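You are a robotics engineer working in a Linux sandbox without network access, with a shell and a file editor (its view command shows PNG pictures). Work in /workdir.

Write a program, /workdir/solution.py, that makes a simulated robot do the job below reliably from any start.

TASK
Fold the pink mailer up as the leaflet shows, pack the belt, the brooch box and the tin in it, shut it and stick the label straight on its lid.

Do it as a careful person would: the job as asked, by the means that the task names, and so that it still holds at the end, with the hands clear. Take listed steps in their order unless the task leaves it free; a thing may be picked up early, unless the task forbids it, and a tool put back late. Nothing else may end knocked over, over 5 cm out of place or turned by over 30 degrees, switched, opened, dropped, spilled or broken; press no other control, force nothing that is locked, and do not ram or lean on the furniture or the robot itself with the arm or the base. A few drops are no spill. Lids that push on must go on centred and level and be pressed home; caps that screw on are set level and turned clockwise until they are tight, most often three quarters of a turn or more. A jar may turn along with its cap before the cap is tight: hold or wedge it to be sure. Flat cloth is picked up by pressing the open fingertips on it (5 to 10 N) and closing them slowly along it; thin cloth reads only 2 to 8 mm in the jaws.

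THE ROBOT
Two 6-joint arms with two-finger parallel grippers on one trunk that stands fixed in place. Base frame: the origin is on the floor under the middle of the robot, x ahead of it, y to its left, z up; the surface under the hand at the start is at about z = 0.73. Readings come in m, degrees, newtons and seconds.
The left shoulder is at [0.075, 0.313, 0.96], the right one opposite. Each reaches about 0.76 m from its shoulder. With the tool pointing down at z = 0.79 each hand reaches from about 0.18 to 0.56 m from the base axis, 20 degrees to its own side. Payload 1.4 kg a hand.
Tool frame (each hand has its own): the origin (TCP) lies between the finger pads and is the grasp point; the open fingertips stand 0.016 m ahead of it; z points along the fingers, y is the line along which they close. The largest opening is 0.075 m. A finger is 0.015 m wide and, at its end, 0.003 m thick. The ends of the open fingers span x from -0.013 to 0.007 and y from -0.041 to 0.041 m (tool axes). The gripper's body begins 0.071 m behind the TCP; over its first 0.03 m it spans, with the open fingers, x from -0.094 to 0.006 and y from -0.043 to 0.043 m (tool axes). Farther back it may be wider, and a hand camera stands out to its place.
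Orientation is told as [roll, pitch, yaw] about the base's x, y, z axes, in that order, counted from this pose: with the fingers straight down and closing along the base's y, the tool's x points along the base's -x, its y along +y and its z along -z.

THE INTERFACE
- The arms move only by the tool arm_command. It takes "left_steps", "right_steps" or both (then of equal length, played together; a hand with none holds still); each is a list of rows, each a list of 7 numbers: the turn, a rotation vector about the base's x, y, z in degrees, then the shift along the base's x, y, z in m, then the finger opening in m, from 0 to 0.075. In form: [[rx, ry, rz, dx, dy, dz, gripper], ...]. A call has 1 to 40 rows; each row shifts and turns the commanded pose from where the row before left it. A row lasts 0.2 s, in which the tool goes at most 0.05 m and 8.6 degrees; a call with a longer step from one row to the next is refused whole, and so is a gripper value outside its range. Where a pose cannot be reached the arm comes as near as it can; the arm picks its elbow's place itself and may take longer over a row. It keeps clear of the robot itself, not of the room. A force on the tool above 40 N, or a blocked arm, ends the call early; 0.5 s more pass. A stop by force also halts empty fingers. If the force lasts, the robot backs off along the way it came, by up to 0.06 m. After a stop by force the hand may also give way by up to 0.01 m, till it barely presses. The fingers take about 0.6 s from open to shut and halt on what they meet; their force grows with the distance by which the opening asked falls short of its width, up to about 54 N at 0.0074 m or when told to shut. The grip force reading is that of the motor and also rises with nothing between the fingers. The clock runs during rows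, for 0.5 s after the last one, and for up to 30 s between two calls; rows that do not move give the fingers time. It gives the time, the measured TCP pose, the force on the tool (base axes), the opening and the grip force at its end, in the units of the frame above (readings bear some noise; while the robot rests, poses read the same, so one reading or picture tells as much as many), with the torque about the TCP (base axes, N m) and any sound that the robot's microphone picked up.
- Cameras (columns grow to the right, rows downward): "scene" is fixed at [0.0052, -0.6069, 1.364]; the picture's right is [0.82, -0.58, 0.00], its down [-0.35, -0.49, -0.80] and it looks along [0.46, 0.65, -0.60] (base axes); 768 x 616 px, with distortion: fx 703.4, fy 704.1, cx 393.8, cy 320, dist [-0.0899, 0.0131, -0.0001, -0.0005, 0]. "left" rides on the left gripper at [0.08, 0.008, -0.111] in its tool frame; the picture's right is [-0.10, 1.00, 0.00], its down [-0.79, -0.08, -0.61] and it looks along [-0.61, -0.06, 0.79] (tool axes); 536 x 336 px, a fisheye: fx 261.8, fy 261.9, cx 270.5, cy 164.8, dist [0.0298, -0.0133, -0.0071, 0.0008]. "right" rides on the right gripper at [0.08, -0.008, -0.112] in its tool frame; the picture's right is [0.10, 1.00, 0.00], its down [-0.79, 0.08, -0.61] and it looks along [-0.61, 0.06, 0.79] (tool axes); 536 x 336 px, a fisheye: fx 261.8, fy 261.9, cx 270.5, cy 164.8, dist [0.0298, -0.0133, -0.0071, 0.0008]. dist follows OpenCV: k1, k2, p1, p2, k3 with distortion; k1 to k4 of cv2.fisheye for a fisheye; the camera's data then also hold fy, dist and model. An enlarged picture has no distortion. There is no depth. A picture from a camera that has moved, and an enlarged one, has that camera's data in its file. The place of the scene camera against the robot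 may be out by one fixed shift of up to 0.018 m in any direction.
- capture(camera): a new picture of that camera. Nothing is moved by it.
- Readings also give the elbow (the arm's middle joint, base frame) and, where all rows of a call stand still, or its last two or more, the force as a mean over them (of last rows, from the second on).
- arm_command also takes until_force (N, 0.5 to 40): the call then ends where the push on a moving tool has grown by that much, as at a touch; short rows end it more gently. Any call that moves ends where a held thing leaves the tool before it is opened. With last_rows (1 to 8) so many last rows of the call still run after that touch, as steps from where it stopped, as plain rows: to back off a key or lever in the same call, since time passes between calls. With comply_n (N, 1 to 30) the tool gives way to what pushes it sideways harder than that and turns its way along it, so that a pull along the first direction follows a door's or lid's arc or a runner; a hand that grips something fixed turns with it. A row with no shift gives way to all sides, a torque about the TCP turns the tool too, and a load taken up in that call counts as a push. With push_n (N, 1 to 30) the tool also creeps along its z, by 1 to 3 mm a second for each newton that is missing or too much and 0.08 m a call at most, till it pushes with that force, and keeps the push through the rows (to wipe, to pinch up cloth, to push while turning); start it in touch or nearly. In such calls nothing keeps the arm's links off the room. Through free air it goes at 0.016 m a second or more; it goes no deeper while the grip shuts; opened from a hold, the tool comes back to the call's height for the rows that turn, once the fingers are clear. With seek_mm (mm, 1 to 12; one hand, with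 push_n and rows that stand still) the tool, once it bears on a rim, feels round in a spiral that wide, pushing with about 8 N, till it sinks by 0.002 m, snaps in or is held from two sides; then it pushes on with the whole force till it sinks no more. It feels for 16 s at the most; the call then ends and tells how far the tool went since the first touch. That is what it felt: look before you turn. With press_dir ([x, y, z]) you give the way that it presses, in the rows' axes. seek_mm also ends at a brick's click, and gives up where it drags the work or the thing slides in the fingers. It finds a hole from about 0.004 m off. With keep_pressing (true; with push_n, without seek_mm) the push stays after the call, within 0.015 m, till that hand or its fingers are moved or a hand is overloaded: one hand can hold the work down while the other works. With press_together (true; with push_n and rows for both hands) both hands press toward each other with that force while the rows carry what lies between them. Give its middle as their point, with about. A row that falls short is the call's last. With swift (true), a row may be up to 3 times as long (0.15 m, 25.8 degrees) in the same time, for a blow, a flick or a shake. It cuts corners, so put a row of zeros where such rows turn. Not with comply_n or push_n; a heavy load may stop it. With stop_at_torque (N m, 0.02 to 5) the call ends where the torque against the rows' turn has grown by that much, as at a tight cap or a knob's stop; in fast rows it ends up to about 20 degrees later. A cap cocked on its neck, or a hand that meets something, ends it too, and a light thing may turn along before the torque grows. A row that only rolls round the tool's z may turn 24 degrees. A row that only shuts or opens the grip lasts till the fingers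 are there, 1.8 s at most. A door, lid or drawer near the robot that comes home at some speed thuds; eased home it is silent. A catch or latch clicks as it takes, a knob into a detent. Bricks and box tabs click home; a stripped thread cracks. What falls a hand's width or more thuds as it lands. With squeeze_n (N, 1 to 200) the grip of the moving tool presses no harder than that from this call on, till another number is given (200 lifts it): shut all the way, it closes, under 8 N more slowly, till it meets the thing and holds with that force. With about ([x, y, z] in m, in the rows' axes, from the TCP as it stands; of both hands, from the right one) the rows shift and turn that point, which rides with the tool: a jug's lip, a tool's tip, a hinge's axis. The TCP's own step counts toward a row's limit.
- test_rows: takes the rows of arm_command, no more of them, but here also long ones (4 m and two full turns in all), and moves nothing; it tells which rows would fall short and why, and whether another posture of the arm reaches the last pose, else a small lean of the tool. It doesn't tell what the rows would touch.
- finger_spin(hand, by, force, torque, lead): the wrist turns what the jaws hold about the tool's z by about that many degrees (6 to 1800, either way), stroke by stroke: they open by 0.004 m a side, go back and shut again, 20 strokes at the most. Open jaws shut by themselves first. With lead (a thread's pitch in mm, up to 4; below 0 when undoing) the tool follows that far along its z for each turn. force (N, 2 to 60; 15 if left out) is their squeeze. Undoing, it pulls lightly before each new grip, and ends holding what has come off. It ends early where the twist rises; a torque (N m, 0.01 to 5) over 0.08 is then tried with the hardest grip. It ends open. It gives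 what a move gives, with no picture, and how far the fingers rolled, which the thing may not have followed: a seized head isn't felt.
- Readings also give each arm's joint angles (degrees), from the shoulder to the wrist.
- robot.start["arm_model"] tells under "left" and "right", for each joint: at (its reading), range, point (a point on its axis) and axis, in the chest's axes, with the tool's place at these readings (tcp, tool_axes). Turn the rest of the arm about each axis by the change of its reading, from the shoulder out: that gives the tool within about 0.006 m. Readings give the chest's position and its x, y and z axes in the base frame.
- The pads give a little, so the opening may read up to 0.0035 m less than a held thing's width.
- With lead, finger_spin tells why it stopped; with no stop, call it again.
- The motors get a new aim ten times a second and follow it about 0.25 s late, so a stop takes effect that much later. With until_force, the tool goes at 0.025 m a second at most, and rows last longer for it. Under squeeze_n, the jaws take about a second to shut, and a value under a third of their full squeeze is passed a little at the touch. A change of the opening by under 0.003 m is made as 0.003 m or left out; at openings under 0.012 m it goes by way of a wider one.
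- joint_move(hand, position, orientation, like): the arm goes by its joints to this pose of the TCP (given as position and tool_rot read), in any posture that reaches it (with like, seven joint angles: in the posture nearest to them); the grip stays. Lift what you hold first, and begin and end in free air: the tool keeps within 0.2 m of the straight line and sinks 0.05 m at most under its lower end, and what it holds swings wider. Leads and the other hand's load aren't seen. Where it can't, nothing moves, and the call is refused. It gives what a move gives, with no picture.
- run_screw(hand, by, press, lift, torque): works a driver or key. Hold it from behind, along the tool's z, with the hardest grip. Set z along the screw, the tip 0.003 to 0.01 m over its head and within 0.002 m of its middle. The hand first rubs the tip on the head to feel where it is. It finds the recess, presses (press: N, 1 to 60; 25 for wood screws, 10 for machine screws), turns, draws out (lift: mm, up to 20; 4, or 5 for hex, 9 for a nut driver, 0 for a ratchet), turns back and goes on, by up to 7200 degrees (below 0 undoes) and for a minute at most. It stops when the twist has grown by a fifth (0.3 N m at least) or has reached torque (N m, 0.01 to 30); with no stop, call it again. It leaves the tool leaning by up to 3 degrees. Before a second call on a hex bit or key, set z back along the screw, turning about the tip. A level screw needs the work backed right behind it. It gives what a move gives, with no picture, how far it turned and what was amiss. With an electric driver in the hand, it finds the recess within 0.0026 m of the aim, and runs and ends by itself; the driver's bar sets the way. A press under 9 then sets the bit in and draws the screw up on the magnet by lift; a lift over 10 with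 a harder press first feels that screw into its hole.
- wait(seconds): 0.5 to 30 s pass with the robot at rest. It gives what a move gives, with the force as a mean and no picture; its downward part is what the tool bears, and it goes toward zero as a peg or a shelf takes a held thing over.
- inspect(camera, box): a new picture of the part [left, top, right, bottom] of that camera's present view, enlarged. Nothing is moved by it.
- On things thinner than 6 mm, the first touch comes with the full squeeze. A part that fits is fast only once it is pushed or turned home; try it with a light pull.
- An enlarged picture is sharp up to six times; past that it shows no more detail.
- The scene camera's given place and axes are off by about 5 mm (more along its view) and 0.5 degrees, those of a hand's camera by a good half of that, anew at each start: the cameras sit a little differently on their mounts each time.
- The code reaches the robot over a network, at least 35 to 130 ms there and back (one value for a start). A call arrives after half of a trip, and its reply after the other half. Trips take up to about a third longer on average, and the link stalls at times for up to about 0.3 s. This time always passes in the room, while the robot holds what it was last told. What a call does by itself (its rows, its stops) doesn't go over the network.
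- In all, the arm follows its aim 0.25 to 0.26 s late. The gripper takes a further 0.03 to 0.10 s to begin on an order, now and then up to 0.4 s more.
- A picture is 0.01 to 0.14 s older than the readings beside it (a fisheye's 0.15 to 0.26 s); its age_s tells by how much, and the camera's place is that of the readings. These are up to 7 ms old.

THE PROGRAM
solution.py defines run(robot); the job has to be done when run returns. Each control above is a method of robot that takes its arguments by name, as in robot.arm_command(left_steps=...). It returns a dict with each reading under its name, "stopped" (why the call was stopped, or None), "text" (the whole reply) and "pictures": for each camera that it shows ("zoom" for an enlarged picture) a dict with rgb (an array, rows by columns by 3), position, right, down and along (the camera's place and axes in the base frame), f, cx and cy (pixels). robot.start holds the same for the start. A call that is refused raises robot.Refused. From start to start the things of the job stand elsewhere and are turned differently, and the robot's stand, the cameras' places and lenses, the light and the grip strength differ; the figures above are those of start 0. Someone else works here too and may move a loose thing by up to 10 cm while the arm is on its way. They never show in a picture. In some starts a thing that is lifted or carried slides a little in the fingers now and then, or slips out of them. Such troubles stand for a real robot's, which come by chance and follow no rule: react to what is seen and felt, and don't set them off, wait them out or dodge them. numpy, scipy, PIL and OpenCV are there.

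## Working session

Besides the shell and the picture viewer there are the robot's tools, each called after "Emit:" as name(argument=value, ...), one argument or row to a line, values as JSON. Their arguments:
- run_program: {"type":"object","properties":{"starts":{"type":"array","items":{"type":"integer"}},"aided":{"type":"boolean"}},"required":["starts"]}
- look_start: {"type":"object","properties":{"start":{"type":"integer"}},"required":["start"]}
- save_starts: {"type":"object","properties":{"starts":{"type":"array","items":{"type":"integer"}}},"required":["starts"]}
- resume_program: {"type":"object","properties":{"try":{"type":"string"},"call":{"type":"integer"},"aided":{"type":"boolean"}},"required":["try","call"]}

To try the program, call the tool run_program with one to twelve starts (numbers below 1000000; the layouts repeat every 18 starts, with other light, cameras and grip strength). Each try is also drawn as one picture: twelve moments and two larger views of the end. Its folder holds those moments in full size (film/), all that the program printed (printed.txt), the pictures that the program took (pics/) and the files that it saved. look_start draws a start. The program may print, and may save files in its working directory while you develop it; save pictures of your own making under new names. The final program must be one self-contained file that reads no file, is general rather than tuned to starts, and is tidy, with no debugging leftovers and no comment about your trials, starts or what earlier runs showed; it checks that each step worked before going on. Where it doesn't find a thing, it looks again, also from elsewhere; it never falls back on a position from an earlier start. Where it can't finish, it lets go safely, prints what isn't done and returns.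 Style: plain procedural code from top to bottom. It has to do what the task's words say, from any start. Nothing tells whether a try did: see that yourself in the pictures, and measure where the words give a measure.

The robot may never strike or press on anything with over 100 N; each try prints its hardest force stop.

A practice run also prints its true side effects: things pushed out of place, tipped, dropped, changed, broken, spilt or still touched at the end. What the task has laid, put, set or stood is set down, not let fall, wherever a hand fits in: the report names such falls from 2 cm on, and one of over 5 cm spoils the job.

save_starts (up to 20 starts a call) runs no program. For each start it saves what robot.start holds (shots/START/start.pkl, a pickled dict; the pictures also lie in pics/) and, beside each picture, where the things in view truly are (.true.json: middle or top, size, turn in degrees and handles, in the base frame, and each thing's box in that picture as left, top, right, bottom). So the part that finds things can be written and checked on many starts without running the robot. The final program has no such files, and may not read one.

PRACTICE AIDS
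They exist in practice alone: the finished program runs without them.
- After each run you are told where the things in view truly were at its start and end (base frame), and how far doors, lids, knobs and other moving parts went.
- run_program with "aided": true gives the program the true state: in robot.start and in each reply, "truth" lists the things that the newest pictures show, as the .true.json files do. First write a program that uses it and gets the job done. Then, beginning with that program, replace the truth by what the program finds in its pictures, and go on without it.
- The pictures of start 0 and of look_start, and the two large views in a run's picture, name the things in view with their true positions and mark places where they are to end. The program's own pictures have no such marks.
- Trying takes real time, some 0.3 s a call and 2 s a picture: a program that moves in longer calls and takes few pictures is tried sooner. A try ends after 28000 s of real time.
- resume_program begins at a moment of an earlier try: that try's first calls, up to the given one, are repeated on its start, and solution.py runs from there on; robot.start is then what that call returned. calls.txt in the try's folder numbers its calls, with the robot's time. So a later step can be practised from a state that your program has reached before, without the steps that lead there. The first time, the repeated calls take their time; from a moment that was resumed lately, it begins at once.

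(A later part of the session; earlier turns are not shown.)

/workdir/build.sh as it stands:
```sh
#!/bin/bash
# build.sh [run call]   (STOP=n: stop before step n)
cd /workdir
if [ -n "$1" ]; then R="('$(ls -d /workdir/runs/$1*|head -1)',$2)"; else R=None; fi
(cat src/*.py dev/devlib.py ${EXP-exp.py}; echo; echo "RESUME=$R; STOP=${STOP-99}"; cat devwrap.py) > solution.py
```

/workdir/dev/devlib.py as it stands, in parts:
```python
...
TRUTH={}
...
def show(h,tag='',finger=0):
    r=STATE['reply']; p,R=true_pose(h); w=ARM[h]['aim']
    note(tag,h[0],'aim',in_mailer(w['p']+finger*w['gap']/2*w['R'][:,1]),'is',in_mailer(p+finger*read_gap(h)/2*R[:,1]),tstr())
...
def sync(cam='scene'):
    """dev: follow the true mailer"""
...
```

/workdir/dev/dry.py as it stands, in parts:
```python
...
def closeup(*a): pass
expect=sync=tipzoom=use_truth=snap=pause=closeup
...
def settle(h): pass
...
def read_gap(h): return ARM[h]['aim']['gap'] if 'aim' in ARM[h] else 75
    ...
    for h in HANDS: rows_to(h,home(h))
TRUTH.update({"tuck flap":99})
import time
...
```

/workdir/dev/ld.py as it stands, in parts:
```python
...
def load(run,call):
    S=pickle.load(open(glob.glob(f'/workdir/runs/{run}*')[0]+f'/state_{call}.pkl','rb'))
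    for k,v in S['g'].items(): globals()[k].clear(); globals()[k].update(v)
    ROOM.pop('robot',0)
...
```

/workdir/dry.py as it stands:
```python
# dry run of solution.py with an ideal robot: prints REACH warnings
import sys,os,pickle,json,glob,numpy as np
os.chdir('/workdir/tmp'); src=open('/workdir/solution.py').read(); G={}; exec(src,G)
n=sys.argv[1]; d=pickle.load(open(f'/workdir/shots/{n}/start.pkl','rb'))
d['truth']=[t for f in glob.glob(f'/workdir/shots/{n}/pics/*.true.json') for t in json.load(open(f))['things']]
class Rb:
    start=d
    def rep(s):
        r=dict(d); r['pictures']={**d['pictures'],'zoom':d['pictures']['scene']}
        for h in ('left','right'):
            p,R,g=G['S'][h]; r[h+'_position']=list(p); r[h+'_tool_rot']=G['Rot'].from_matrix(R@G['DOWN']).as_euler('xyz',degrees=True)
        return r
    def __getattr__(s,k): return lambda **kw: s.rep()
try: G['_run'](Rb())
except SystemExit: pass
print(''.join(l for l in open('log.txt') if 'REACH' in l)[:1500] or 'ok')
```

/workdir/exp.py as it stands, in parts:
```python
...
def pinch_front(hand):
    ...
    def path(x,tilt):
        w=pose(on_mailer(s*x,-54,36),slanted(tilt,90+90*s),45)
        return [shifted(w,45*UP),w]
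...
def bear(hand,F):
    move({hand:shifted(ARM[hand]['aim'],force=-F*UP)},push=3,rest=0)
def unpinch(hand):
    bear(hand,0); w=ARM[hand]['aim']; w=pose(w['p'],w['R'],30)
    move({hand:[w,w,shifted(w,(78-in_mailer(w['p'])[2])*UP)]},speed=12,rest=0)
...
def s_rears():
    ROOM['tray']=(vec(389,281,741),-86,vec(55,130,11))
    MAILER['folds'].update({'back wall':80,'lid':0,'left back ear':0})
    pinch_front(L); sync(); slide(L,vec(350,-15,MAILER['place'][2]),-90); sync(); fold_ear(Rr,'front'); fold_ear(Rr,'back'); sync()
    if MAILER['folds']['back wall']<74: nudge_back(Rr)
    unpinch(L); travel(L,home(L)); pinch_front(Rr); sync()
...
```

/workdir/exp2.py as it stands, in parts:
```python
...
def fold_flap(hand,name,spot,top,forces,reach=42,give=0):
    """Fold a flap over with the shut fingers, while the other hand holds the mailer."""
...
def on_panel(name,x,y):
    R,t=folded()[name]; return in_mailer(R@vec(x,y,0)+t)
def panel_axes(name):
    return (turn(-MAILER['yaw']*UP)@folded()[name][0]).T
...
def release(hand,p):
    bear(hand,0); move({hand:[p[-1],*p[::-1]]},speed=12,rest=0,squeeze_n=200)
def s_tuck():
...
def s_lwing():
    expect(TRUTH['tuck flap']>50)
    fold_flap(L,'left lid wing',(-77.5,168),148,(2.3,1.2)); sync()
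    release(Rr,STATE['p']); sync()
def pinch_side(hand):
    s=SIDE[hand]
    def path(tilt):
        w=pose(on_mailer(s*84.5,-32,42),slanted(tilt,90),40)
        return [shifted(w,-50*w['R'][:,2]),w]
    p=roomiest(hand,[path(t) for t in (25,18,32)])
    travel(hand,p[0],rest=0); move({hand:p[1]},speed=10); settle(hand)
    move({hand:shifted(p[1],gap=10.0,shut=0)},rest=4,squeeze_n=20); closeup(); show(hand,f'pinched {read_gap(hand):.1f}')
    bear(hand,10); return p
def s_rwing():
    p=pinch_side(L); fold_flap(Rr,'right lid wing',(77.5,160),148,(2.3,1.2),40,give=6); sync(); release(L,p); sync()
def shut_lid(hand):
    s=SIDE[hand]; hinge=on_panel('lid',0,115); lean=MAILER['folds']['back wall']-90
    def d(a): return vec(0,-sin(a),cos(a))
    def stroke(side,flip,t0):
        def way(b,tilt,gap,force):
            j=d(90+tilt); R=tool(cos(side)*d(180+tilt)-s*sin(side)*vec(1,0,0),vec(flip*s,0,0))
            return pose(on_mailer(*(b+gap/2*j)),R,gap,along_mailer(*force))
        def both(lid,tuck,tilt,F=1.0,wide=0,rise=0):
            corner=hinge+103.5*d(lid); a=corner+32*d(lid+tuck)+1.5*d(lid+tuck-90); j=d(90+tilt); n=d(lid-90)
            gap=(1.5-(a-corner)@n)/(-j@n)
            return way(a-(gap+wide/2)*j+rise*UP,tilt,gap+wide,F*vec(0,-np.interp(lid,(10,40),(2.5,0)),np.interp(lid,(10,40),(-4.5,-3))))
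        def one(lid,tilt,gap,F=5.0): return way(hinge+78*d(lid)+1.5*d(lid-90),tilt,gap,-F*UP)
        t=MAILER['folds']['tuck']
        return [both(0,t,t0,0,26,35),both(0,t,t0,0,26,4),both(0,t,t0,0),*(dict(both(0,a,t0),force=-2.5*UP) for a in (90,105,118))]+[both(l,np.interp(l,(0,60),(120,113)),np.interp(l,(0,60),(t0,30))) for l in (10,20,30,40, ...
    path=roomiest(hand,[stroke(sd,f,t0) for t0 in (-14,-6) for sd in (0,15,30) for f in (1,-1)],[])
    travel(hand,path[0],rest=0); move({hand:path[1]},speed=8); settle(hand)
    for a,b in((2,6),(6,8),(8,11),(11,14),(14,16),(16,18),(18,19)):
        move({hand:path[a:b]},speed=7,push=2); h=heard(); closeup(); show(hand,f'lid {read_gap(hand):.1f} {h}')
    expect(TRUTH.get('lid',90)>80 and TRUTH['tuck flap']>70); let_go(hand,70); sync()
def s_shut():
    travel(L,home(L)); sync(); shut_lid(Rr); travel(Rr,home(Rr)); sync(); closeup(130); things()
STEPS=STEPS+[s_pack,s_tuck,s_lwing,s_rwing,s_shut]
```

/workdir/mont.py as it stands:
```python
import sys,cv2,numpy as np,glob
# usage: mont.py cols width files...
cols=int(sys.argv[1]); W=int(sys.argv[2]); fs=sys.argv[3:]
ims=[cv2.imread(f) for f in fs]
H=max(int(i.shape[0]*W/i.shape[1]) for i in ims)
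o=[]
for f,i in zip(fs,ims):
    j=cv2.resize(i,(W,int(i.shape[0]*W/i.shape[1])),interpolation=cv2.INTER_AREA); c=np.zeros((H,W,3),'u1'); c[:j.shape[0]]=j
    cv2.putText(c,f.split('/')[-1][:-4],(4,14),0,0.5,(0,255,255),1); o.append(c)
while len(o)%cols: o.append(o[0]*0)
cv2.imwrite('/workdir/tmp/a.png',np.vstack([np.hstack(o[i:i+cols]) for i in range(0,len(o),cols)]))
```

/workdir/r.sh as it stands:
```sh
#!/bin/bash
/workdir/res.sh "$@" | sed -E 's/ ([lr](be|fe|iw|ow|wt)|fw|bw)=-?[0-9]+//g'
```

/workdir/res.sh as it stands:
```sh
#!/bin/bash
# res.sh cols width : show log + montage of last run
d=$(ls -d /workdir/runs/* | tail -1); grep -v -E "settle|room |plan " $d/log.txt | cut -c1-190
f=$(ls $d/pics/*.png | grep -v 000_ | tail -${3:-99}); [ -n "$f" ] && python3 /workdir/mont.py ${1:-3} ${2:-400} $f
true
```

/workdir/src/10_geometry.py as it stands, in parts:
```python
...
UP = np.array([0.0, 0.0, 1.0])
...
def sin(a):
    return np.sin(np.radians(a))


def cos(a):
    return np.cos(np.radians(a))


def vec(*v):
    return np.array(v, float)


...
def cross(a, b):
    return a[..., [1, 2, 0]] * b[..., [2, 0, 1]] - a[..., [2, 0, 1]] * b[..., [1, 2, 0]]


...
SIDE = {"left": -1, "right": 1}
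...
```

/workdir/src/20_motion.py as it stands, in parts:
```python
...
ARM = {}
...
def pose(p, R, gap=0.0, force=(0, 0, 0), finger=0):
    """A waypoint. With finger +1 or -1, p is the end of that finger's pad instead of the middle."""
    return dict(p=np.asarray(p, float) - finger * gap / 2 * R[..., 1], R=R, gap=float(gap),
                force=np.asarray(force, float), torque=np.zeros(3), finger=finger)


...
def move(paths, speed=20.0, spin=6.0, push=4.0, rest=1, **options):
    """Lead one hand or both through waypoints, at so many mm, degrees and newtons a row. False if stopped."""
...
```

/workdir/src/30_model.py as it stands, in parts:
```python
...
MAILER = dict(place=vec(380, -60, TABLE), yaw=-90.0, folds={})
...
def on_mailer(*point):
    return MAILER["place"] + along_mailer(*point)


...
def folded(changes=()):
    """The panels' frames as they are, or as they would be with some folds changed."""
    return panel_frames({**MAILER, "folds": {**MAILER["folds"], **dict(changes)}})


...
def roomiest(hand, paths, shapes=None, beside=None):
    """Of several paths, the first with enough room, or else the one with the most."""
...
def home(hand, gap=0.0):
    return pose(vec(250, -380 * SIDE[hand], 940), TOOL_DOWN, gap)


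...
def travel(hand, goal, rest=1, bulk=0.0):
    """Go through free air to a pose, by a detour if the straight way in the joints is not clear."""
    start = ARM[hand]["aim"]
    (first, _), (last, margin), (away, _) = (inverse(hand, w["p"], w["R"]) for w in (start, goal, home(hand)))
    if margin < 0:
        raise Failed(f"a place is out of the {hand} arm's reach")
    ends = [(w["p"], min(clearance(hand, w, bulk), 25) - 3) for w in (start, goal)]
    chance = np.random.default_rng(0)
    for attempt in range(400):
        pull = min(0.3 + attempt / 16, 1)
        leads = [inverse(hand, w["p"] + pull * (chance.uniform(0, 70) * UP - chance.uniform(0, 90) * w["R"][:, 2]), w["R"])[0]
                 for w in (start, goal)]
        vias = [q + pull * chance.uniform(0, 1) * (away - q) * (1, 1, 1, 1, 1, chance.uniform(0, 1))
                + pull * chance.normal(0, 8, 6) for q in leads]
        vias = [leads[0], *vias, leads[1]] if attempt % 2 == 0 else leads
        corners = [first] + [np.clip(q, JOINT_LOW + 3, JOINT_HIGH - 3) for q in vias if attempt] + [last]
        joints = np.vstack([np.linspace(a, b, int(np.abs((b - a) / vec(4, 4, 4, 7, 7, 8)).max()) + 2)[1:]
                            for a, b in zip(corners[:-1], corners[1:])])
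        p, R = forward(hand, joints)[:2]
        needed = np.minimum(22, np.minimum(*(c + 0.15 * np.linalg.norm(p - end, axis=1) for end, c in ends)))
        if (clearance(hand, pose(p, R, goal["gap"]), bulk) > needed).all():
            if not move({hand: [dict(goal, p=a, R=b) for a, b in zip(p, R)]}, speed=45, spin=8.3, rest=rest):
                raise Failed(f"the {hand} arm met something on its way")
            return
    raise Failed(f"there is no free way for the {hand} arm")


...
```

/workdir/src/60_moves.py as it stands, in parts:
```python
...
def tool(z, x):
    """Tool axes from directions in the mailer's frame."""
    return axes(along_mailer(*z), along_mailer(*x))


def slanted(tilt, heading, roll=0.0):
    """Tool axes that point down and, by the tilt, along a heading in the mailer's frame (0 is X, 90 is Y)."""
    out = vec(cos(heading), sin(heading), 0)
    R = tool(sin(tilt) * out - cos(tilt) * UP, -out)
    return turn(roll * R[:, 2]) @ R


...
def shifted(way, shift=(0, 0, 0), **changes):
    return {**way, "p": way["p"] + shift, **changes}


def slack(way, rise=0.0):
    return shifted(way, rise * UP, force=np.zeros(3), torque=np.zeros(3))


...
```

```bash
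cd /workdir; python3 - <<'E'
s=open('exp2.py').read()
a=s.index('def pinch_side('); b=s.index('def s_rwing')
s=s[:a]+s[b:]
s=s.replace("p=pinch_side(L);","pinch_front(L);").replace("sync(); release(L,p); sync()\ndef shut","sync(); unpinch(L); sync()\ndef shut")
open('exp2.py','w').write(s)
s=open('exp.py').read()
s=s.replace("slanted(tilt,90+90*s),45)","slanted(tilt,90+90*s),32)")
open('exp.py','w').write(s)
s=open('src/30_model.py').read()
s=s.replace("""        needed = np.minimum(22, np.minimum(*(c + 0.15 * np.linalg.norm(p - end, axis=1) for end, c in ends)))
""","""        gain = 0.15 if attempt < 150 else 0.05
        needed = np.minimum(22, np.minimum(*(c + gain * np.linalg.norm(p - end, axis=1) for end, c in ends)))
""")
open('src/30_model.py','w').write(s)
E
EXP="exp.py exp2.py" python3 dev/dry.py 055 649 2>&1 | tail -12;  EXP="exp.py exp2.py" ./build.sh 055 649
```

```text
  plan left 11
    0 p[-150.   78.  130.] tilt56 head0 cam-26 gap0 ik30 room68 +hands68 cardshort-27@[ 4.  2. -3.]
    12 p[-44.  31. 116.] tilt56 head0 cam-26 gap0 ik16 room94 +hands94 cardshort1@[ -4. -10. -55.]
-- s_rwing
  room left 8.164090487641053
    worst p[-38. -54.  36.] tilt38 head0 cam180 gap32 ik46 room65 +hands65 cardshort2@[  84.    0. -135.]
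  plan right 133
    0 p[150.  77. 122.] tilt34 head-150 cam-168 gap0 ik12 room46 +hands46 cardshort-26@[ 4. -2. -3.]
    12 p[ 46.  32. 108.] tilt45 head165 cam-156 gap0 ik20 room61 +hands61 cardshort-3@[ -8.  14. -70.]
-- s_shut
  room right 12.332563348164173
    worst p[  0.  42. 210.] tilt33 head-157 cam-8 gap58 ik10 room196 +hands196 cardshort0@[ 4.  2. -3.]
```

Emit:
resume_program(
  try="055_start13",
  call=649,
  aided=true,
)

```text
start 13: the program ran to its end; ended at 1003 s after 193 calls; force stops 0; side effects: none; picture: runs/062_start13/film.png
truly, at the start (base frame, m): pink mailer middle [0.347, -0.066, 0.731], turned -88.0 degrees; belt middle [0.309, 0.276, 0.744], turned -87.0 degrees; pink mailer inside top [0.351, -0.066, 0.733], turned -88.0 degrees; brooch box middle [0.389, 0.281, 0.744], turned -83.0 degrees; tin middle [0.469, 0.285, 0.744], turned -87.0 degrees; label middle [0.414, -0.302, 0.805], turned -121.0 degrees; pink mailer front wall middle [0.263, -0.068, 0.731], turned to 0.0 degrees (shut 90.0, open 0.0); pink mailer back wall middle [0.432, -0.064, 0.731], turned to -0.0 degrees (shut 90.0, open 0.0); pink mailer right outer wall middle [0.35, -0.185, 0.731], turned to -0.0 degrees (shut 90.0, open 0.0); pink mailer right front ear middle [0.267, -0.177, 0.731], turned to -0.0 degrees (shut 90.0, open 0.0); pink mailer left outer wall middle [0.344, 0.053, 0.731], turned to -0.0 degrees (shut 90.0, open 0.0); pink mailer left front ear middle [0.261, 0.041, 0.731], turned to -0.0 degrees (shut 90.0, open 0.0); pink mailer right wall top middle [0.351, -0.219, 0.731], turned to 0.0 degrees (shut 90.0, open 0.0); pink mailer right back ear middle [0.433, -0.172, 0.731], turned to 0.0 degrees (shut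 90.0, open 0.0); pink mailer left back ear middle [0.427, 0.045, 0.731], turned to 0.0 degrees (shut 90.0, open 0.0); pink mailer left wall top middle [0.343, 0.087, 0.731], turned to 0.0 degrees (shut 90.0, open 0.0)
truly, at the end (base frame, m): pink mailer middle [0.403, 0.002, 0.731], turned -91.0 degrees; belt middle [0.426, 0.048, 0.741], turned -49.0 degrees; pink mailer inside top [0.407, 0.001, 0.733], turned -91.0 degrees; brooch box middle [0.428, -0.043, 0.741], turned -84.0 degrees; tin middle [0.386, 0.01, 0.741], turned -87.0 degrees; label middle [0.414, -0.302, 0.805], turned -121.0 degrees; pink mailer front wall middle [0.349, 0.003, 0.762], turned to 90.0 degrees (shut 90.0, open 0.0); pink mailer right inner wall middle [0.401, -0.08, 0.763], turned to 97.4 degrees (shut 90.0, open 0.0); pink mailer right outer wall middle [0.401, -0.087, 0.762], turned to 89.6 degrees (shut 90.0, open 0.0); pink mailer right wall top middle [0.401, -0.084, 0.793], turned to 81.9 degrees (shut 90.0, open 0.0); pink mailer right lid wing middle [0.422, -0.079, 0.84], turned to 81.9 degrees (shut 90.0, open 0.0); pink mailer left front ear middle [0.375, 0.087, 0.761], turned to 89.5 degrees (shut 90.0, open 0.0); pink mailer back wall middle [0.456, 0.0, 0.762], turned to 90.8 degrees (shut 90.0, open 0.0); pink mailer left inner wall middle [0.405, 0.083, 0.764], turned to 97.8 degrees (shut 90.0, open 0.0); pink mailer lid middle [0.446, 0.001, 0.844], turned to 10.4 degrees (shut 90.0, open 0.0); pink mailer tuck flap middle [0.409, 0.001, 0.9], turned to 69.3 degrees (shut 90.0, open 0.0)
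truly, parts that move: pink mailer front wall turns from 90 (shut) to 0 (open) degrees: 0 at the start, 0 to 91.2 on the way, 90 at the end; pink mailer back wall turns from 90 (shut) to 0 (open) degrees: -0 at the start, -0 to 91.3 on the way, 90.8 at the end; pink mailer right outer wall turns from 90 (shut) to 0 (open) degrees: -0 at the start, -0 to 89.6 on the way, 89.6 at the end; pink mailer right front ear turns from 90 (shut) to 0 (open) degrees: -0 at the start, -0 to 89.5 on the way, 89.5 at the end; pink mailer left outer wall turns from 90 (shut) to 0 (open) degrees: -0 at the start, -0 to 89.6 on the way, 89.6 at the end; pink mailer left front ear turns from 90 (shut) to 0 (open) degrees: -0 at the start, -0 to 89.5 on the way, 89.5 at the end; pink mailer right wall top turns from 90 (shut) to 0 (open) degrees: 0 at the start, 0 to 81.9 on the way, 81.9 at the end; pink mailer right back ear turns from 90 (shut) to 0 (open) degrees: 0 at the start, 0 to 0 on the way, 0 at the end
FAILED AssertionError()
```

```bash
cd /workdir; ./r.sh 4 380 12 | sed -E 's/ aim \[[^]]*\]//; s/ t0//; s/ moved \[[^]]*\]//; s/ [lr] is \[[^]]*\]//'
```

```text
649 ===== 12 s_tuck
668 pinched 2.3 M[358 -22 732] -91 llw=1 l=-1 tf=1
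686 lag -14 r 46 extra 0.0 M[357 -22 732] -90 llw=1 l=-1 rlw=2 tf=18
688 lag -3 r 45 extra -1.0 M[357 -22 732] -90 llw=1 rlw=2 tf=18
690 lag 6 r 45 extra -1.0 M[357 -22 732] -90 llw=1 rlw=2 tf=20
692 lag 7 r 44 extra -0.5 M[356 -23 732] -90 llw=1 rlw=2 tf=31
694 lag 6 r 38 extra 0.2 M[356 -23 732] -89 llw=1 l=1 rlw=2 tf=48
696 lag 14 r 34 extra 0.7 M[356 -23 732] -89 llw=1 l=1 rlw=2 tf=51
698 lag 1 r 40 extra 2.2 M[356 -23 732] -89 llw=1 l=1 rlw=2 tf=69
700 lag -16 r 55 extra 2.3 M[356 -23 732] -89 llw=1 rlw=2 tf=101
702 lag -9 r 48 extra 0.5 M[356 -22 732] -89 llw=1 rlw=2 tf=107
704 lag -2 r 47 extra -0.7 M[357 -22 732] -90 llw=1 rlw=2 tf=111
706 lag -1 r 48 extra -1.0 M[357 -22 732] -90 llw=1 rlw=2 tf=121
708 tuck M[357 -22 732] -90 llw=1 rlw=1 tf=121
711 sync M[357 -22 732] -90 llw=1 rlw=1 tf=69
711 ===== 13 s_lwing
723 lag -6 r 42 extra 0.0 M[356 -22 732] -89 llw=16 l=-1 rlw=2 tf=69
725 lag 3 r 41 extra -0.8 M[356 -22 732] -89 llw=21 l=-1 rlw=2 tf=69
727 lag 0 r 41 extra -0.4 M[356 -22 732] -89 llw=40 l=-1 rlw=2
729 lag -2 r 41 extra -0.4 M[356 -22 732] -89 llw=58 l=-1 rlw=2
731 lag 0 r 41 extra -0.7 M[356 -22 732] -89 llw=71 l=-1 rlw=2
733 lag -1 r 42 extra -0.7 M[356 -22 732] -89 llw=87 l=-1 rlw=2
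735 lag 0 r 46 extra -1.0 M[356 -22 732] -89 llw=101 l=-1 rlw=2
737 lag -3 r 44 extra -0.9 M[357 -22 732] -90 llw=118 l=-1 rlw=1 tf=69
739 lag 1 r 45 extra -1.0 M[357 -22 732] -90 llw=130 l=-1 rlw=1 tf=69
741 lag 0 r 45 extra -0.9 M[357 -22 732] -90 llw=145 l=-1 rlw=1 tf=69
743 left lid wing M[357 -21 732] -90 llw=145 l=-1 rlw=1 tf=69
746 sync M[357 -21 732] -90 llw=82 l=-1 rlw=1 tf=69
751 sync M[358 -21 731] -90 llw=82 l=-1 rlw=1 tf=69
751 ===== 14 s_rwing
762 pinched 2.7 M[358 -21 732] -91 llw=82 l=-1 rlw=1
780 lag -6 r 43 extra 0.0 M[358 -21 732] -91 t1 llw=82 rlw=9
782 lag 2 r 42 extra -0.6 M[358 -21 732] -91 t1 llw=82 rlw=12
784 lag 8 r 37 extra -0.3 M[358 -21 732] -91 t1 llw=82 l=8 rlw=14
786 lag 14 r 31 extra 0.6 M[358 -21 732] -91 t1 llw=82 l=8 rlw=21
788 lag 5 r 35 extra 2.2 M[358 -21 732] -91 t1 llw=82 l=8 rlw=34
790 lag -8 r 33 extra 2.8 M[358 -21 732] -91 t1 llw=82 l=5 rlw=77
792 lag -8 r 40 extra 1.7 M[358 -21 732] -91 l=1 rlw=94 tf=69
794 lag -3 r 38 extra 0.5 M[358 -21 732] -91 rlw=104 tf=69
796 lag -3 r 38 extra 0.1 M[358 -21 732] -91 rlw=119 tf=69
798 lag 3 r 40 extra -0.3 M[358 -21 732] -91 l=-1 rlw=129 tf=69
800 lag -6 r 38 extra 0.2 M[358 -21 732] -90 l=-3 rlw=145 tf=69
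802 right lid wing M[359 -20 732] -90 l=-3 rlw=145 tf=69
805 sync M[359 -20 732] -90 llw=82 rlw=82
810 sync M[359 -20 731] -90 llw=82 l=-1 rlw=82
810 ===== 15 s_shut
813 sync M[359 -20 731] -90 llw=82 l=-1 rlw=82 tf=69
824 lid 31.5  M[359 -20 735] -90 t4 llw=82 l=-1 rlw=82 tf=85
827 lid 31.5  M[359 -20 732] -90 t1 llw=82 l=27 rlw=84 tf=80
830 lid 35.0  M[383   0 731] -94 llw=83 l=27 rlw=84 tf=94
833 lid 41.8  M[403   2 731] -91 l=10 rlw=82 tf=69
836 lid 61.9  M[403   2 731] -91 l=10 rlw=82 tf=69
839 lid 61.9  M[403   2 731] -91 l=10 rlw=82 tf=69
842 lid 61.9  M[403   2 731] -91 l=10 rlw=82 tf=69
842 EXC                                ~~~~~~~~^^^^
  File "solution.py", line 1384, in shut_lid
    expect(TRUTH.get('lid',90)>80 and TRUTH['tuck flap']>70); let_go(hand,70); sync()
    ~~~~~~^^^^^^^^^^^^^^^^^^^^^^^^^^^^^^^^^^^^^^^^^^^^^^^^^^
  File "solution.py", line 1069, in expect
    def expect(c): assert c
                          ^
AssertionError
```

```bash
cd /workdir
python3 - <<'E'
s=open('exp2.py').read()
s=s.replace("168),148,","168),165,").replace("160),148,(2.3,1.2)","160),165,(3.0,1.5)")
a=s.index('        def both(lid'); b=s.index('    path=roomiest(hand,[stroke(sd')
s=s[:a]+'''        def both(lid,tuck,tilt,force,wide=0,rise=0):
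            corner=hinge+103.5*d(lid); a=corner+37*d(lid+tuck)+1.5*d(lid+tuck-90); j=d(90+tilt); n=d(lid-90)
            gap=(1.5-(a-corner)@n)/(-j@n)
            return way(a-(gap+wide)*j+rise*UP,tilt,gap+wide,vec(0,*force))
        def one(lid,tilt,gap,F=3.5): return way(hinge+72*d(lid)+1.5*d(lid-90),tilt,gap,-F*UP)
        t=MAILER['folds']['tuck']
        return [both(0,t,t0,(0,0),10,35),both(0,t,t0,(0,0),10,6),both(0,t,t0,(0,0),8),both(0,90,t0,(0,-4),6),both(0,105,t0,(0.3,-4.5),5),both(2,122,t0,(0.3,-4.5),0)]+[both(l,np.interp(l,(0,60),(122,114)),np.interp(l,(0,60),(t0,30)),(-np.interp(l,(15,40),(2,0)),np.interp(l,(15,45),(-4.5,-2.5)))) for l in (10,20,30,40,50,58,64,69)]+[one(71,15,44),one(74,0,48),one(82,0,52),one(90,0,52),one(90,0,52,9)]
'''+s[b:]
open('exp2.py','w').write(s)
E
EXP="exp.py exp2.py" python3 dev/dry.py 062 711 2>&1 | tail -12;  EXP="exp.py exp2.py" ./build.sh 062 711
cat > r.sh <<'E'
#!/bin/bash
/workdir/res.sh "$@" | sed -E 's/ ([lr](be|fe|iw|ow|wt)|fw|bw)=-?[0-9]+//g; s/ t0//; s/ moved \[[^]]*\]//; /lag /s/ [lr] aim .*\] M/ M/; s/ +/ /g'
E
```

```text
  plan left 58
    0 p[-150.   76.  130.] tilt66 head-0 cam-77 gap0 ik20 room76 +hands76 cardshort-28@[ 4.  2. -3.]
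    12 p[-38.  38. 116.] tilt66 head30 cam-47 gap0 ik16 room95 +hands95 cardshort2@[-30.  -5. -30.]
-- s_rwing
  room left 40.88609238759471
    worst p[-38. -54.  81.] tilt30 head0 cam180 gap32 ik55 room112 +hands112 cardshort6@[ -33.   27. -102.]
  plan right 149
    0 p[150.  74. 122.] tilt34 head-150 cam-168 gap0 ik13 room46 +hands46 cardshort-26@[ 4. -2. -3.]
    12 p[ 40.  39. 108.] tilt56 head150 cam-149 gap0 ik11 room61 +hands61 cardshort-2@[-30.   5. -30.]
-- s_shut
  room right 9.049490574970289
    worst p[  0.  43. 210.] tilt33 head-157 cam-8 gap47 ik11 room196 +hands196 cardshort0@[ 4.  2. -3.]
```

Emit:
resume_program(
  try="062_start13",
  call=711,
  aided=true,
)

```text
start 13: the program ran to its end; ended at 1003 s after 141 calls; force stops 0; side effects: order box lid is still touched; order box flap is still touched; picture: runs/063_start13/film.png
truly, at the start (base frame, m): pink mailer middle [0.347, -0.066, 0.731], turned -88.0 degrees; belt middle [0.309, 0.276, 0.744], turned -87.0 degrees; pink mailer inside top [0.351, -0.066, 0.733], turned -88.0 degrees; brooch box middle [0.389, 0.281, 0.744], turned -83.0 degrees; tin middle [0.469, 0.285, 0.744], turned -87.0 degrees; label middle [0.414, -0.302, 0.805], turned -121.0 degrees; pink mailer front wall middle [0.263, -0.068, 0.731], turned to 0.0 degrees (shut 90.0, open 0.0); pink mailer back wall middle [0.432, -0.064, 0.731], turned to -0.0 degrees (shut 90.0, open 0.0); pink mailer right outer wall middle [0.35, -0.185, 0.731], turned to -0.0 degrees (shut 90.0, open 0.0); pink mailer right front ear middle [0.267, -0.177, 0.731], turned to -0.0 degrees (shut 90.0, open 0.0); pink mailer left outer wall middle [0.344, 0.053, 0.731], turned to -0.0 degrees (shut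 90.0, open 0.0); pink mailer left front ear middle [0.261, 0.041, 0.731], turned to -0.0 degrees (shut 90.0, open 0.0); pink mailer right wall top middle [0.351, -0.219, 0.731], turned to 0.0 degrees (shut 90.0, open 0.0); pink mailer right back ear middle [0.433, -0.172, 0.731], turned to 0.0 degrees (shut 90.0, open 0.0); pink mailer left back ear middle [0.427, 0.045, 0.731], turned to 0.0 degrees (shut 90.0, open 0.0); pink mailer left wall top middle [0.343, 0.087, 0.731], turned to 0.0 degrees (shut 90.0, open 0.0)
truly, at the end (base frame, m): pink mailer middle [0.322, -0.012, 0.746], turned -103.0 degrees; belt middle [0.359, 0.027, 0.749], turned -63.0 degrees; pink mailer inside top [0.326, -0.013, 0.747], turned -103.0 degrees; brooch box middle [0.341, -0.06, 0.748], turned -98.0 degrees; tin middle [0.314, -0.001, 0.759], turned -99.0 degrees; label middle [0.414, -0.302, 0.805], turned -121.0 degrees; pink mailer lid middle [0.372, -0.024, 0.839], turned to 36.3 degrees (shut 90.0, open 0.0); pink mailer tuck flap middle [0.339, -0.016, 0.866], turned to 124.6 degrees (shut 90.0, open 0.0); pink mailer left lid wing middle [0.369, 0.056, 0.832], turned to 90.2 degrees (shut 90.0, open 0.0); pink mailer back wall middle [0.381, -0.026, 0.761], turned to 90.1 degrees (shut 90.0, open 0.0); pink mailer front wall middle [0.28, -0.003, 0.791], turned to 90.6 degrees (shut 90.0, open 0.0); pink mailer right wall top middle [0.32, -0.099, 0.806], turned to 82.1 degrees (shut 90.0, open 0.0); pink mailer left wall top middle [0.358, 0.067, 0.806], turned to 79.9 degrees (shut 90.0, open 0.0); pink mailer right lid wing middle [0.345, -0.12, 0.838], turned to 10.0 degrees (shut 90.0, open 0.0); pink mailer right inner wall middle [0.312, -0.094, 0.777], turned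 to 97.1 degrees (shut 90.0, open 0.0); pink mailer left inner wall middle [0.35, 0.065, 0.777], turned to 99.4 degrees (shut 90.0, open 0.0)
truly, parts that move: pink mailer front wall turns from 90 (shut) to 0 (open) degrees: 0 at the start, 0 to 91.3 on the way, 90.6 at the end; pink mailer back wall turns from 90 (shut) to 0 (open) degrees: -0 at the start, -0 to 91.3 on the way, 90.1 at the end; pink mailer right outer wall turns from 90 (shut) to 0 (open) degrees: -0 at the start, -0 to 89.6 on the way, 89.6 at the end; pink mailer right front ear turns from 90 (shut) to 0 (open) degrees: -0 at the start, -0 to -0 on the way, -0 at the end; pink mailer left outer wall turns from 90 (shut) to 0 (open) degrees: -0 at the start, -0 to 89.6 on the way, 89.6 at the end; pink mailer left front ear turns from 90 (shut) to 0 (open) degrees: -0 at the start, -0 to 89.5 on the way, 89.5 at the end; pink mailer right wall top turns from 90 (shut) to 0 (open) degrees: 0 at the start, 0 to 82.1 on the way, 82.1 at the end; pink mailer right back ear turns from 90 (shut) to 0 (open) degrees: 0 at the start, 0 to 0 on the way, 0 at the end
FAILED AssertionError()
```

```bash
cd /workdir; ./r.sh 4 380 12 | grep -v " lag "
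```

```text
711 ===== 13 s_lwing
747 left lid wing l aim [-38.6 38.7 115.4] is [-36.3 37.1 111.1] M[358 -21 732] -91 llw=160 l=-1 tf=69
750 sync M[358 -21 732] -91 llw=91 l=-1 tf=69
755 sync M[358 -21 731] -91 llw=91 l=-1 tf=69
755 ===== 14 s_rwing
766 pinched 2.7 l aim [-38. -54. 36.] is [-37.6 -54.2 36.5] M[358 -21 731] -92 llw=91 l=-1
808 right lid wing r aim [ 42. 34.2 108. ] is [ 45.2 51.5 116.4] M[355 -21 732] -93 llw=91 l=13 rlw=30 tf=65
811 sync M[351 -22 732] -95 t1 llw=90 rlw=18
816 sync M[348 -20 731] -96 llw=90 l=2 rlw=16 tf=64
816 ===== 15 s_shut
819 sync M[348 -20 731] -97 llw=90 l=2 rlw=15 tf=64
834 lid 35.0 r aim [ 0. 34.7 142.2] is [ -0.8 28.5 143.1] M[337 -19 731] -104 llw=90 l=5 rlw=14 tf=132
837 lid 35.0 r aim [ 0. 10.5 132.9] is [ -1.3 3.5 129.3] M[336 -20 731] -104 llw=90 l=17 rlw=14 tf=133
840 lid 39.1 r aim [ 0. -18.8 101.3] is [ -3.7 -14.4 108.3] M[334 -19 731] -105 llw=90 l=33 rlw=12 tf=137
843 lid 46.0 r aim [ 0. -23.3 74.1] is [ -7.6 -10.3 89. ] M[335 -19 731] -105 llw=90 l=37 rlw=8 tf=131
846 lid 47.5 r aim [ 0. -40. 83.8] is [-10.1 -10.9 99. ] M[320 -12 731] -103 llw=90 l=13 rlw=10 tf=130
849 lid 51.3 r aim [ 0. -45.2 64. ] is [-10.6 -5.9 95.6] M[320 -12 739] -103 t8 llw=90 l=26 rlw=10 tf=125
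852 lid 51.3 r aim [ 0. -45.2 64. ] is [-10.5 0.7 92.6] M[322 -12 746] -103 t16 llw=90 l=36 rlw=10 tf=125
852 EXC ~~~~~~~~^^^^
 File "solution.py", line 1384, in shut_lid
 expect(TRUTH.get('lid',90)>80 and TRUTH['tuck flap']>70); let_go(hand,70); sync()
 ~~~~~~^^^^^^^^^^^^^^^^^^^^^^^^^^^^^^^^^^^^^^^^^^^^^^^^^^
 File "solution.py", line 1069, in expect
 def expect(c): assert c
 ^
AssertionError
```

```bash
cd /workdir; grep -E "^(7[6-9]|80)[0-9] lag" runs/063_start13/log.txt | sed -E 's/ ([lr](be|fe|iw|ow|wt)|fw|bw|llw)=-?[0-9]+//g; s/ +/ /g'
```

```text
784 lag -10 r 44 extra 0.0 moved [ 1. 1. -1.] r aim [117.5 44.2 107.7] is [116.1 37.5 109.2] M[358 -21 733] -92 t1 rlw=12
786 lag 1 r 40 extra -0.9 moved [ 1. 1. -1.] r aim [113.4 35.3 107. ] is [112.2 37.2 108.7] M[358 -21 733] -92 t1 rlw=13
788 lag 9 r 34 extra -0.8 moved [-0. -0. -0.] r aim [107.4 28. 107.4] is [106.2 35.8 109.1] M[358 -21 733] -92 t1 l=9 rlw=12
790 lag 13 r 26 extra 0.2 moved [-3. -1. -0.] r aim [ 99.2 20.7 108. ] is [ 97.4 34.4 111.4] M[357 -22 733] -93 t2 l=11 rlw=10
792 lag 11 r 27 extra 1.9 moved [-3. -0. -0.] r aim [100.5 18.1 107.7] is [ 96.4 32.7 112.5] M[356 -22 733] -93 t2 l=11 rlw=11
794 lag 6 r 23 extra 3.0 moved [-5. -2. -0.] r aim [ 99.5 18.2 107.9] is [ 94.7 31.4 113.5] M[355 -22 733] -94 t2 l=11 rlw=10
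796 lag -6 r 16 extra 3.0 moved [-8. -4. 0.] r aim [ 90.8 10.6 107.9] is [ 84.6 30.8 117.4] M[354 -23 733] -94 t2 l=11 rlw=8 tf=69
798 lag -5 r 15 extra 2.0 moved [-9. -5. 1.] r aim [ 81.7 6.4 108.6] is [ 81.2 31.2 119.1] M[354 -23 733] -94 t2 l=11 rlw=24 tf=69
800 lag -22 r 17 extra 1.2 moved [-9. -5. 0.] r aim [ 70.2 7.7 109.1] is [ 71.9 33.7 121.7] M[354 -23 733] -94 t1 l=12 rlw=27 tf=68
802 lag -18 r 18 extra -1.0 moved [-7. -3. 1.] r aim [ 59.5 13. 108.6] is [ 66.6 37.5 117.2] M[354 -22 732] -94 t0 l=14 rlw=29 tf=65
804 lag -29 r 24 extra -1.0 moved [-6. -2. 0.] r aim [ 48.8 23.4 108.7] is [ 55.5 45.8 112.9] M[355 -21 732] -93 t0 l=13 rlw=33 tf=65
806 lag -26 r 34 extra -1.0 moved [-6. -2. 0.] r aim [ 42. 34.2 108. ] is [ 45.2 51.6 116.5] M[355 -21 732] -93 t0 l=13 rlw=30 tf=65
```

```bash
cd /workdir
python3 - <<'E'
s=open('exp2.py').read()
a=s.index('def s_rwing'); b=s.index('def shut_lid')
s=s[:a]+'''def pinch_tuck(hand):
    s=SIDE[hand]; X,U,N=panel_axes('tuck'); grip=on_panel('tuck',s*35,240)
    def path(b,flip):
        z=-s*sin(b)*X-cos(b)*U; R=tool(z,flip*cross(z,N)); w=pose(on_mailer(*grip),R,30)
        return [shifted(w,-62*R[:,2]),w]
    bare={k:v for k,v in folded().items() if k!='tuck'}
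    p=roomiest(hand,[path(b,f) for b in (45,35,55,25,65) for f in (1,-1)],[bare])
    travel(hand,p[0],rest=0); settle(hand); move({hand:p[1]},speed=10); settle(hand)
    move({hand:shifted(p[1],gap=3.0,shut=0)},rest=3,squeeze_n=200); closeup(); show(hand,f'pinched {read_gap(hand):.1f}')
    lever=on_mailer(*on_panel('lid',s*20,218.5))-p[1]['p']
    move({hand:shifted(ARM[hand]['aim'],force=-6*UP,torque=cross(lever,-6*UP)/1000)},push=2,rest=0); return p
def s_rwing():
    p=pinch_tuck(L); fold_flap(Rr,'right lid wing',(77.5,168),165,(2.6,1.2)); sync(); release(L,p); sync()
'''+s[b:]
s=s.replace("bear(hand,0); move({hand:[p[-1],*p[::-1]]}","move({hand:slack(ARM[hand]['aim'])},push=3,rest=0); move({hand:[p[-1],*p[::-1]]}")
s=s.replace("    travel(L,home(L)); sync(); shut_lid","    expect(TRUTH['right lid wing']>85); travel(L,home(L)); sync(); shut_lid")
open('exp2.py','w').write(s)
E
sed -i 's/TRUTH.update({"tuck flap":99})/TRUTH.update({"tuck flap":99,"right lid wing":90})/' dev/dry.py
EXP="exp.py exp2.py" python3 dev/dry.py 063 755 2>&1 | tail -12;  EXP="exp.py exp2.py" ./build.sh 063 755
```

```text
-- s_rwing
  room left 37.79944521298651
    worst p[-35.  36. 174.] tilt75 head43 cam-43 gap30 ik18 room85 +hands85 cardshort5@[-30.   5. -30.]
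  plan right 54
    0 p[150.  75. 130.] tilt45 head-165 cam-165 gap0 ik22 room34 +hands34 cardshort-26@[ 4. -2. -3.]
    12 p[ 38.  39. 116.] tilt56 head165 cam-149 gap0 ik13 room54 +hands54 cardshort3@[-30.   5. -30.]
-- s_shut
  room right 1.589011153776902
    worst p[  0.  43. 210.] tilt33 head-157 cam-8 gap47 ik11 room196 +hands196 cardshort0@[ 4.  2. -3.]
```

Emit:
resume_program(
  try="063_start13",
  call=755,
  aided=true,
)

```text
start 13: the program ran to its end; ended at 1011 s after 110 calls; force stops 0; side effects: none; picture: runs/064_start13/film.png
truly, at the start (base frame, m): pink mailer middle [0.347, -0.066, 0.731], turned -88.0 degrees; belt middle [0.309, 0.276, 0.744], turned -87.0 degrees; pink mailer inside top [0.351, -0.066, 0.733], turned -88.0 degrees; brooch box middle [0.389, 0.281, 0.744], turned -83.0 degrees; tin middle [0.469, 0.285, 0.744], turned -87.0 degrees; label middle [0.414, -0.302, 0.805], turned -121.0 degrees; pink mailer front wall middle [0.263, -0.068, 0.731], turned to 0.0 degrees (shut 90.0, open 0.0); pink mailer back wall middle [0.432, -0.064, 0.731], turned to -0.0 degrees (shut 90.0, open 0.0); pink mailer right outer wall middle [0.35, -0.185, 0.731], turned to -0.0 degrees (shut 90.0, open 0.0); pink mailer right front ear middle [0.267, -0.177, 0.731], turned to -0.0 degrees (shut 90.0, open 0.0); pink mailer left outer wall middle [0.344, 0.053, 0.731], turned to -0.0 degrees (shut 90.0, open 0.0); pink mailer left front ear middle [0.261, 0.041, 0.731], turned to -0.0 degrees (shut 90.0, open 0.0); pink mailer right wall top middle [0.351, -0.219, 0.731], turned to 0.0 degrees (shut 90.0, open 0.0); pink mailer right back ear middle [0.433, -0.172, 0.731], turned to 0.0 degrees (shut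 90.0, open 0.0); pink mailer left back ear middle [0.427, 0.045, 0.731], turned to 0.0 degrees (shut 90.0, open 0.0); pink mailer left wall top middle [0.343, 0.087, 0.731], turned to 0.0 degrees (shut 90.0, open 0.0)
truly, at the end (base frame, m): pink mailer middle [0.367, -0.019, 0.731], turned -93.0 degrees; belt middle [0.392, 0.028, 0.741], turned -51.0 degrees; pink mailer inside top [0.371, -0.019, 0.733], turned -93.0 degrees; brooch box middle [0.393, -0.063, 0.741], turned -87.0 degrees; tin middle [0.352, -0.008, 0.741], turned -89.0 degrees; label middle [0.414, -0.302, 0.805], turned -121.0 degrees; order tray middle [0.389, 0.281, 0.736], turned -87.0 degrees; label feeder middle [0.453, -0.326, 0.767], turned -121.0 degrees; pink mailer right wall top middle [0.363, -0.104, 0.793], turned to 81.8 degrees (shut 90.0, open 0.0); pink mailer right front ear middle [0.333, -0.103, 0.761], turned to 89.5 degrees (shut 90.0, open 0.0); pink mailer right outer wall middle [0.363, -0.107, 0.762], turned to 89.6 degrees (shut 90.0, open 0.0); pink mailer right inner wall middle [0.364, -0.1, 0.763], turned to 97.4 degrees (shut 90.0, open 0.0); pink mailer right lid wing middle [0.365, -0.096, 0.768], turned to 90.0 degrees (shut 90.0, open 0.0); pink mailer left wall top middle [0.371, 0.066, 0.793], turned to 79.9 degrees (shut 90.0, open 0.0); pink mailer left front ear middle [0.341, 0.067, 0.761], turned to 89.5 degrees (shut 90.0, open 0.0); pink mailer left outer wall middle [0.371, 0.069, 0.762], turned to 89.6 degrees (shut 90.0, open 0.0)
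truly, parts that move: pink mailer front wall turns from 90 (shut) to 0 (open) degrees: 0 at the start, 0 to 89.7 on the way, 89.4 at the end; pink mailer back wall turns from 90 (shut) to 0 (open) degrees: -0 at the start, -0 to 91.3 on the way, 91.1 at the end; pink mailer right outer wall turns from 90 (shut) to 0 (open) degrees: -0 at the start, -0 to 89.6 on the way, 89.6 at the end; pink mailer right front ear turns from 90 (shut) to 0 (open) degrees: -0 at the start, -0 to 89.5 on the way, 89.5 at the end; pink mailer left outer wall turns from 90 (shut) to 0 (open) degrees: -0 at the start, -0 to 89.6 on the way, 89.6 at the end; pink mailer left front ear turns from 90 (shut) to 0 (open) degrees: -0 at the start, -0 to 89.5 on the way, 89.5 at the end; pink mailer right wall top turns from 90 (shut) to 0 (open) degrees: 0 at the start, 0 to 81.8 on the way, 81.8 at the end; pink mailer right back ear turns from 90 (shut) to 0 (open) degrees: 0 at the start, 0 to 0 on the way, 0 at the end
```

```bash
cd /workdir; ./r.sh 4 380 12
```

```text
755 ===== 14 s_rwing
774 pinched 1.9 l aim [-35. 36.2 174. ] is [-34.3 37.2 175.6] M[364 -20 732] -91 t1 llw=91 tf=67
792 lag -3 r 42 extra 0.0 M[363 -20 731] -91 llw=91 l=1 rlw=20 tf=68
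794 lag 2 r 41 extra -0.3 M[363 -20 731] -91 llw=91 rlw=30 tf=68
796 lag -3 r 39 extra -0.1 M[363 -20 731] -91 llw=91 rlw=51 tf=68
798 lag -1 r 39 extra -0.4 M[363 -20 731] -91 llw=91 rlw=65 tf=68
800 lag 0 r 38 extra -0.5 M[363 -20 731] -91 llw=91 rlw=80 tf=68
802 lag -2 r 41 extra -0.5 M[363 -20 731] -91 llw=91 rlw=96 tf=68
804 lag 2 r 42 extra -0.8 M[363 -20 731] -91 llw=91 rlw=109 tf=68
806 lag -3 r 40 extra -0.5 M[363 -20 731] -91 llw=91 rlw=128 tf=68
808 lag 5 r 44 extra -1.0 M[363 -20 732] -91 llw=91 rlw=138 tf=68
810 lag -3 r 44 extra -0.1 M[363 -19 732] -91 llw=91 l=1 rlw=159 tf=68
812 right lid wing r aim [ 37.4 40.6 115.7] is [ 36.6 39.7 111.5] M[363 -19 732] -91 llw=91 l=1 rlw=159 tf=68
815 sync M[363 -19 731] -91 llw=91 l=1 rlw=90 tf=68
820 sync M[363 -19 731] -91 llw=91 l=1 rlw=90 tf=68
820 ===== 15 s_shut
823 sync M[363 -19 731] -91 llw=91 l=1 rlw=90 tf=68
840 lid 35.0 r aim [ 0. 35.9 142.3] is [ 0.1 33.2 141.2] M[363 -20 731] -91 llw=91 l=7 rlw=90 tf=127
843 lid 35.3 r aim [ 0. 11.6 132.9] is [ -0.3 8.7 130.2] M[363 -20 731] -91 llw=91 l=22 rlw=90 tf=126
846 lid 39.5 r aim [ 0. -17.6 101.3] is [ -0.4 -16.9 104.6] M[362 -20 731] -91 llw=91 l=46 rlw=90 tf=124
849 lid 46.4 r aim [ 0. -22.2 74.1] is [ -1.3 -21.6 74.5] M[371 -18 731] -91 llw=91 l=72 rlw=90 tf=107
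852 lid 47.1 r aim [ 0. -38.8 83.8] is [ 0.7 -33.5 80.5] M[367 -19 731] -92 llw=91 l=77 rlw=90 tf=100
855 lid 50.2 r aim [ 0. -44. 64.] is [ -0.7 -37. 63.9] M[367 -19 731] -92 llw=91 l=91 rlw=90 tf=88
858 lid 53.2 r aim [ 0. -44. 64.] is [ -1.1 -37.1 64.4] M[367 -19 731] -93 llw=91 l=92 rlw=90 tf=88
861 sync M[367 -19 731] -93 llw=91 l=92 rlw=90 tf=88
864 sync M[367 -19 731] -93 rlw=90
865 belt[-49. 18. 11.] -51 brooch box[41. 25. 11.] -87 t0 tin[-11. -19. 11.] -89 t0
865 ===== 16 
```

```bash
cd /workdir
python3 mont.py 2 700 $(ls runs/064_start13/pics/*.png | tail -2); python3 - <<'E'
import json,glob
for t in json.load(open(glob.glob('/workdir/shots/13/**/*scene*.true.json',recursive=True)[0]))['things']:
    if 'label' in t['name']: print(t)
import numpy as np
for i in range(18):
    T={t['name']:t for t in json.load(open(glob.glob(f'/workdir/shots/{i}/**/*scene*.true.json',recursive=True)[0]))['things']}
    for c in('left','right'):
        for t in json.load(open(glob.glob(f'/workdir/shots/{i}/**/*{c}*.true.json',recursive=True)[0]))['things']: T.setdefault(t['name'],t)
    print(i,*[(n,(1000*np.array(T[n]['centre'][:2])).round().astype(int).tolist(),T[n]['yaw']) if n in T else None for n in('label','order tray','pink mailer')])
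E
```

```text
{'name': 'label', 'centre': [0.414, -0.302, 0.805], 'size': [0.056, 0.076, 0.0], 'yaw': -121.0, 'tilt': 0, 'foot_top_z': [0.805, 0.806], 'box': [523, 244, 553, 269]}
0 ('label', [451, -351], -120.0) None ('pink mailer', [393, -79], -114.0)
1 ('label', [540, -382], -89.0) ('order tray', [492, 320], 66.0) ('pink mailer', [470, -51], -54.0)
2 ('label', [340, -265], -69.0) ('order tray', [234, 425], -145.0) ('pink mailer', [272, 52], -105.0)
3 ('label', [427, -259], -116.0) ('order tray', [355, 376], -5.0) ('pink mailer', [342, -30], -108.0)
4 ('label', [395, -343], -86.0) None ('pink mailer', [344, -44], -98.0)
5 ('label', [438, -447], -64.0) None ('pink mailer', [410, -113], -86.0)
6 ('label', [377, -314], -119.0) None ('pink mailer', [333, -42], -52.0)
7 ('label', [489, -442], -93.0) None ('pink mailer', [461, -117], -95.0)
8 ('label', [479, -348], -80.0) ('order tray', [525, 375], 40.0) ('pink mailer', [501, -44], -52.0)
9 ('label', [390, -288], -75.0) ('order tray', [396, 373], 131.0) ('pink mailer', [297, -24], -96.0)
10 ('label', [421, -247], -110.0) None ('pink mailer', [330, -8], -109.0)
11 ('label', [475, -451], -90.0) None ('pink mailer', [459, -152], -127.0)
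12 ('label', [313, -470], -100.0) ('order tray', [357, 217], -90.0) ('pink mailer', [312, -157], -88.0)
13 ('label', [414, -302], -121.0) None ('pink mailer', [347, -66], -88.0)
14 ('label', [428, -461], -113.0) ('order tray', [393, 213], 3.0) ('pink mailer', [433, -158], -78.0)
15 ('label', [462, -370], -107.0) None ('pink mailer', [377, -116], -81.0)
16 ('label', [493, -339], -94.0) ('order tray', [440, 311], -96.0) ('pink mailer', [414, -95], -99.0)
17 ('label', [542, -240], -121.0) None ('pink mailer', [442, -47], -81.0)
```

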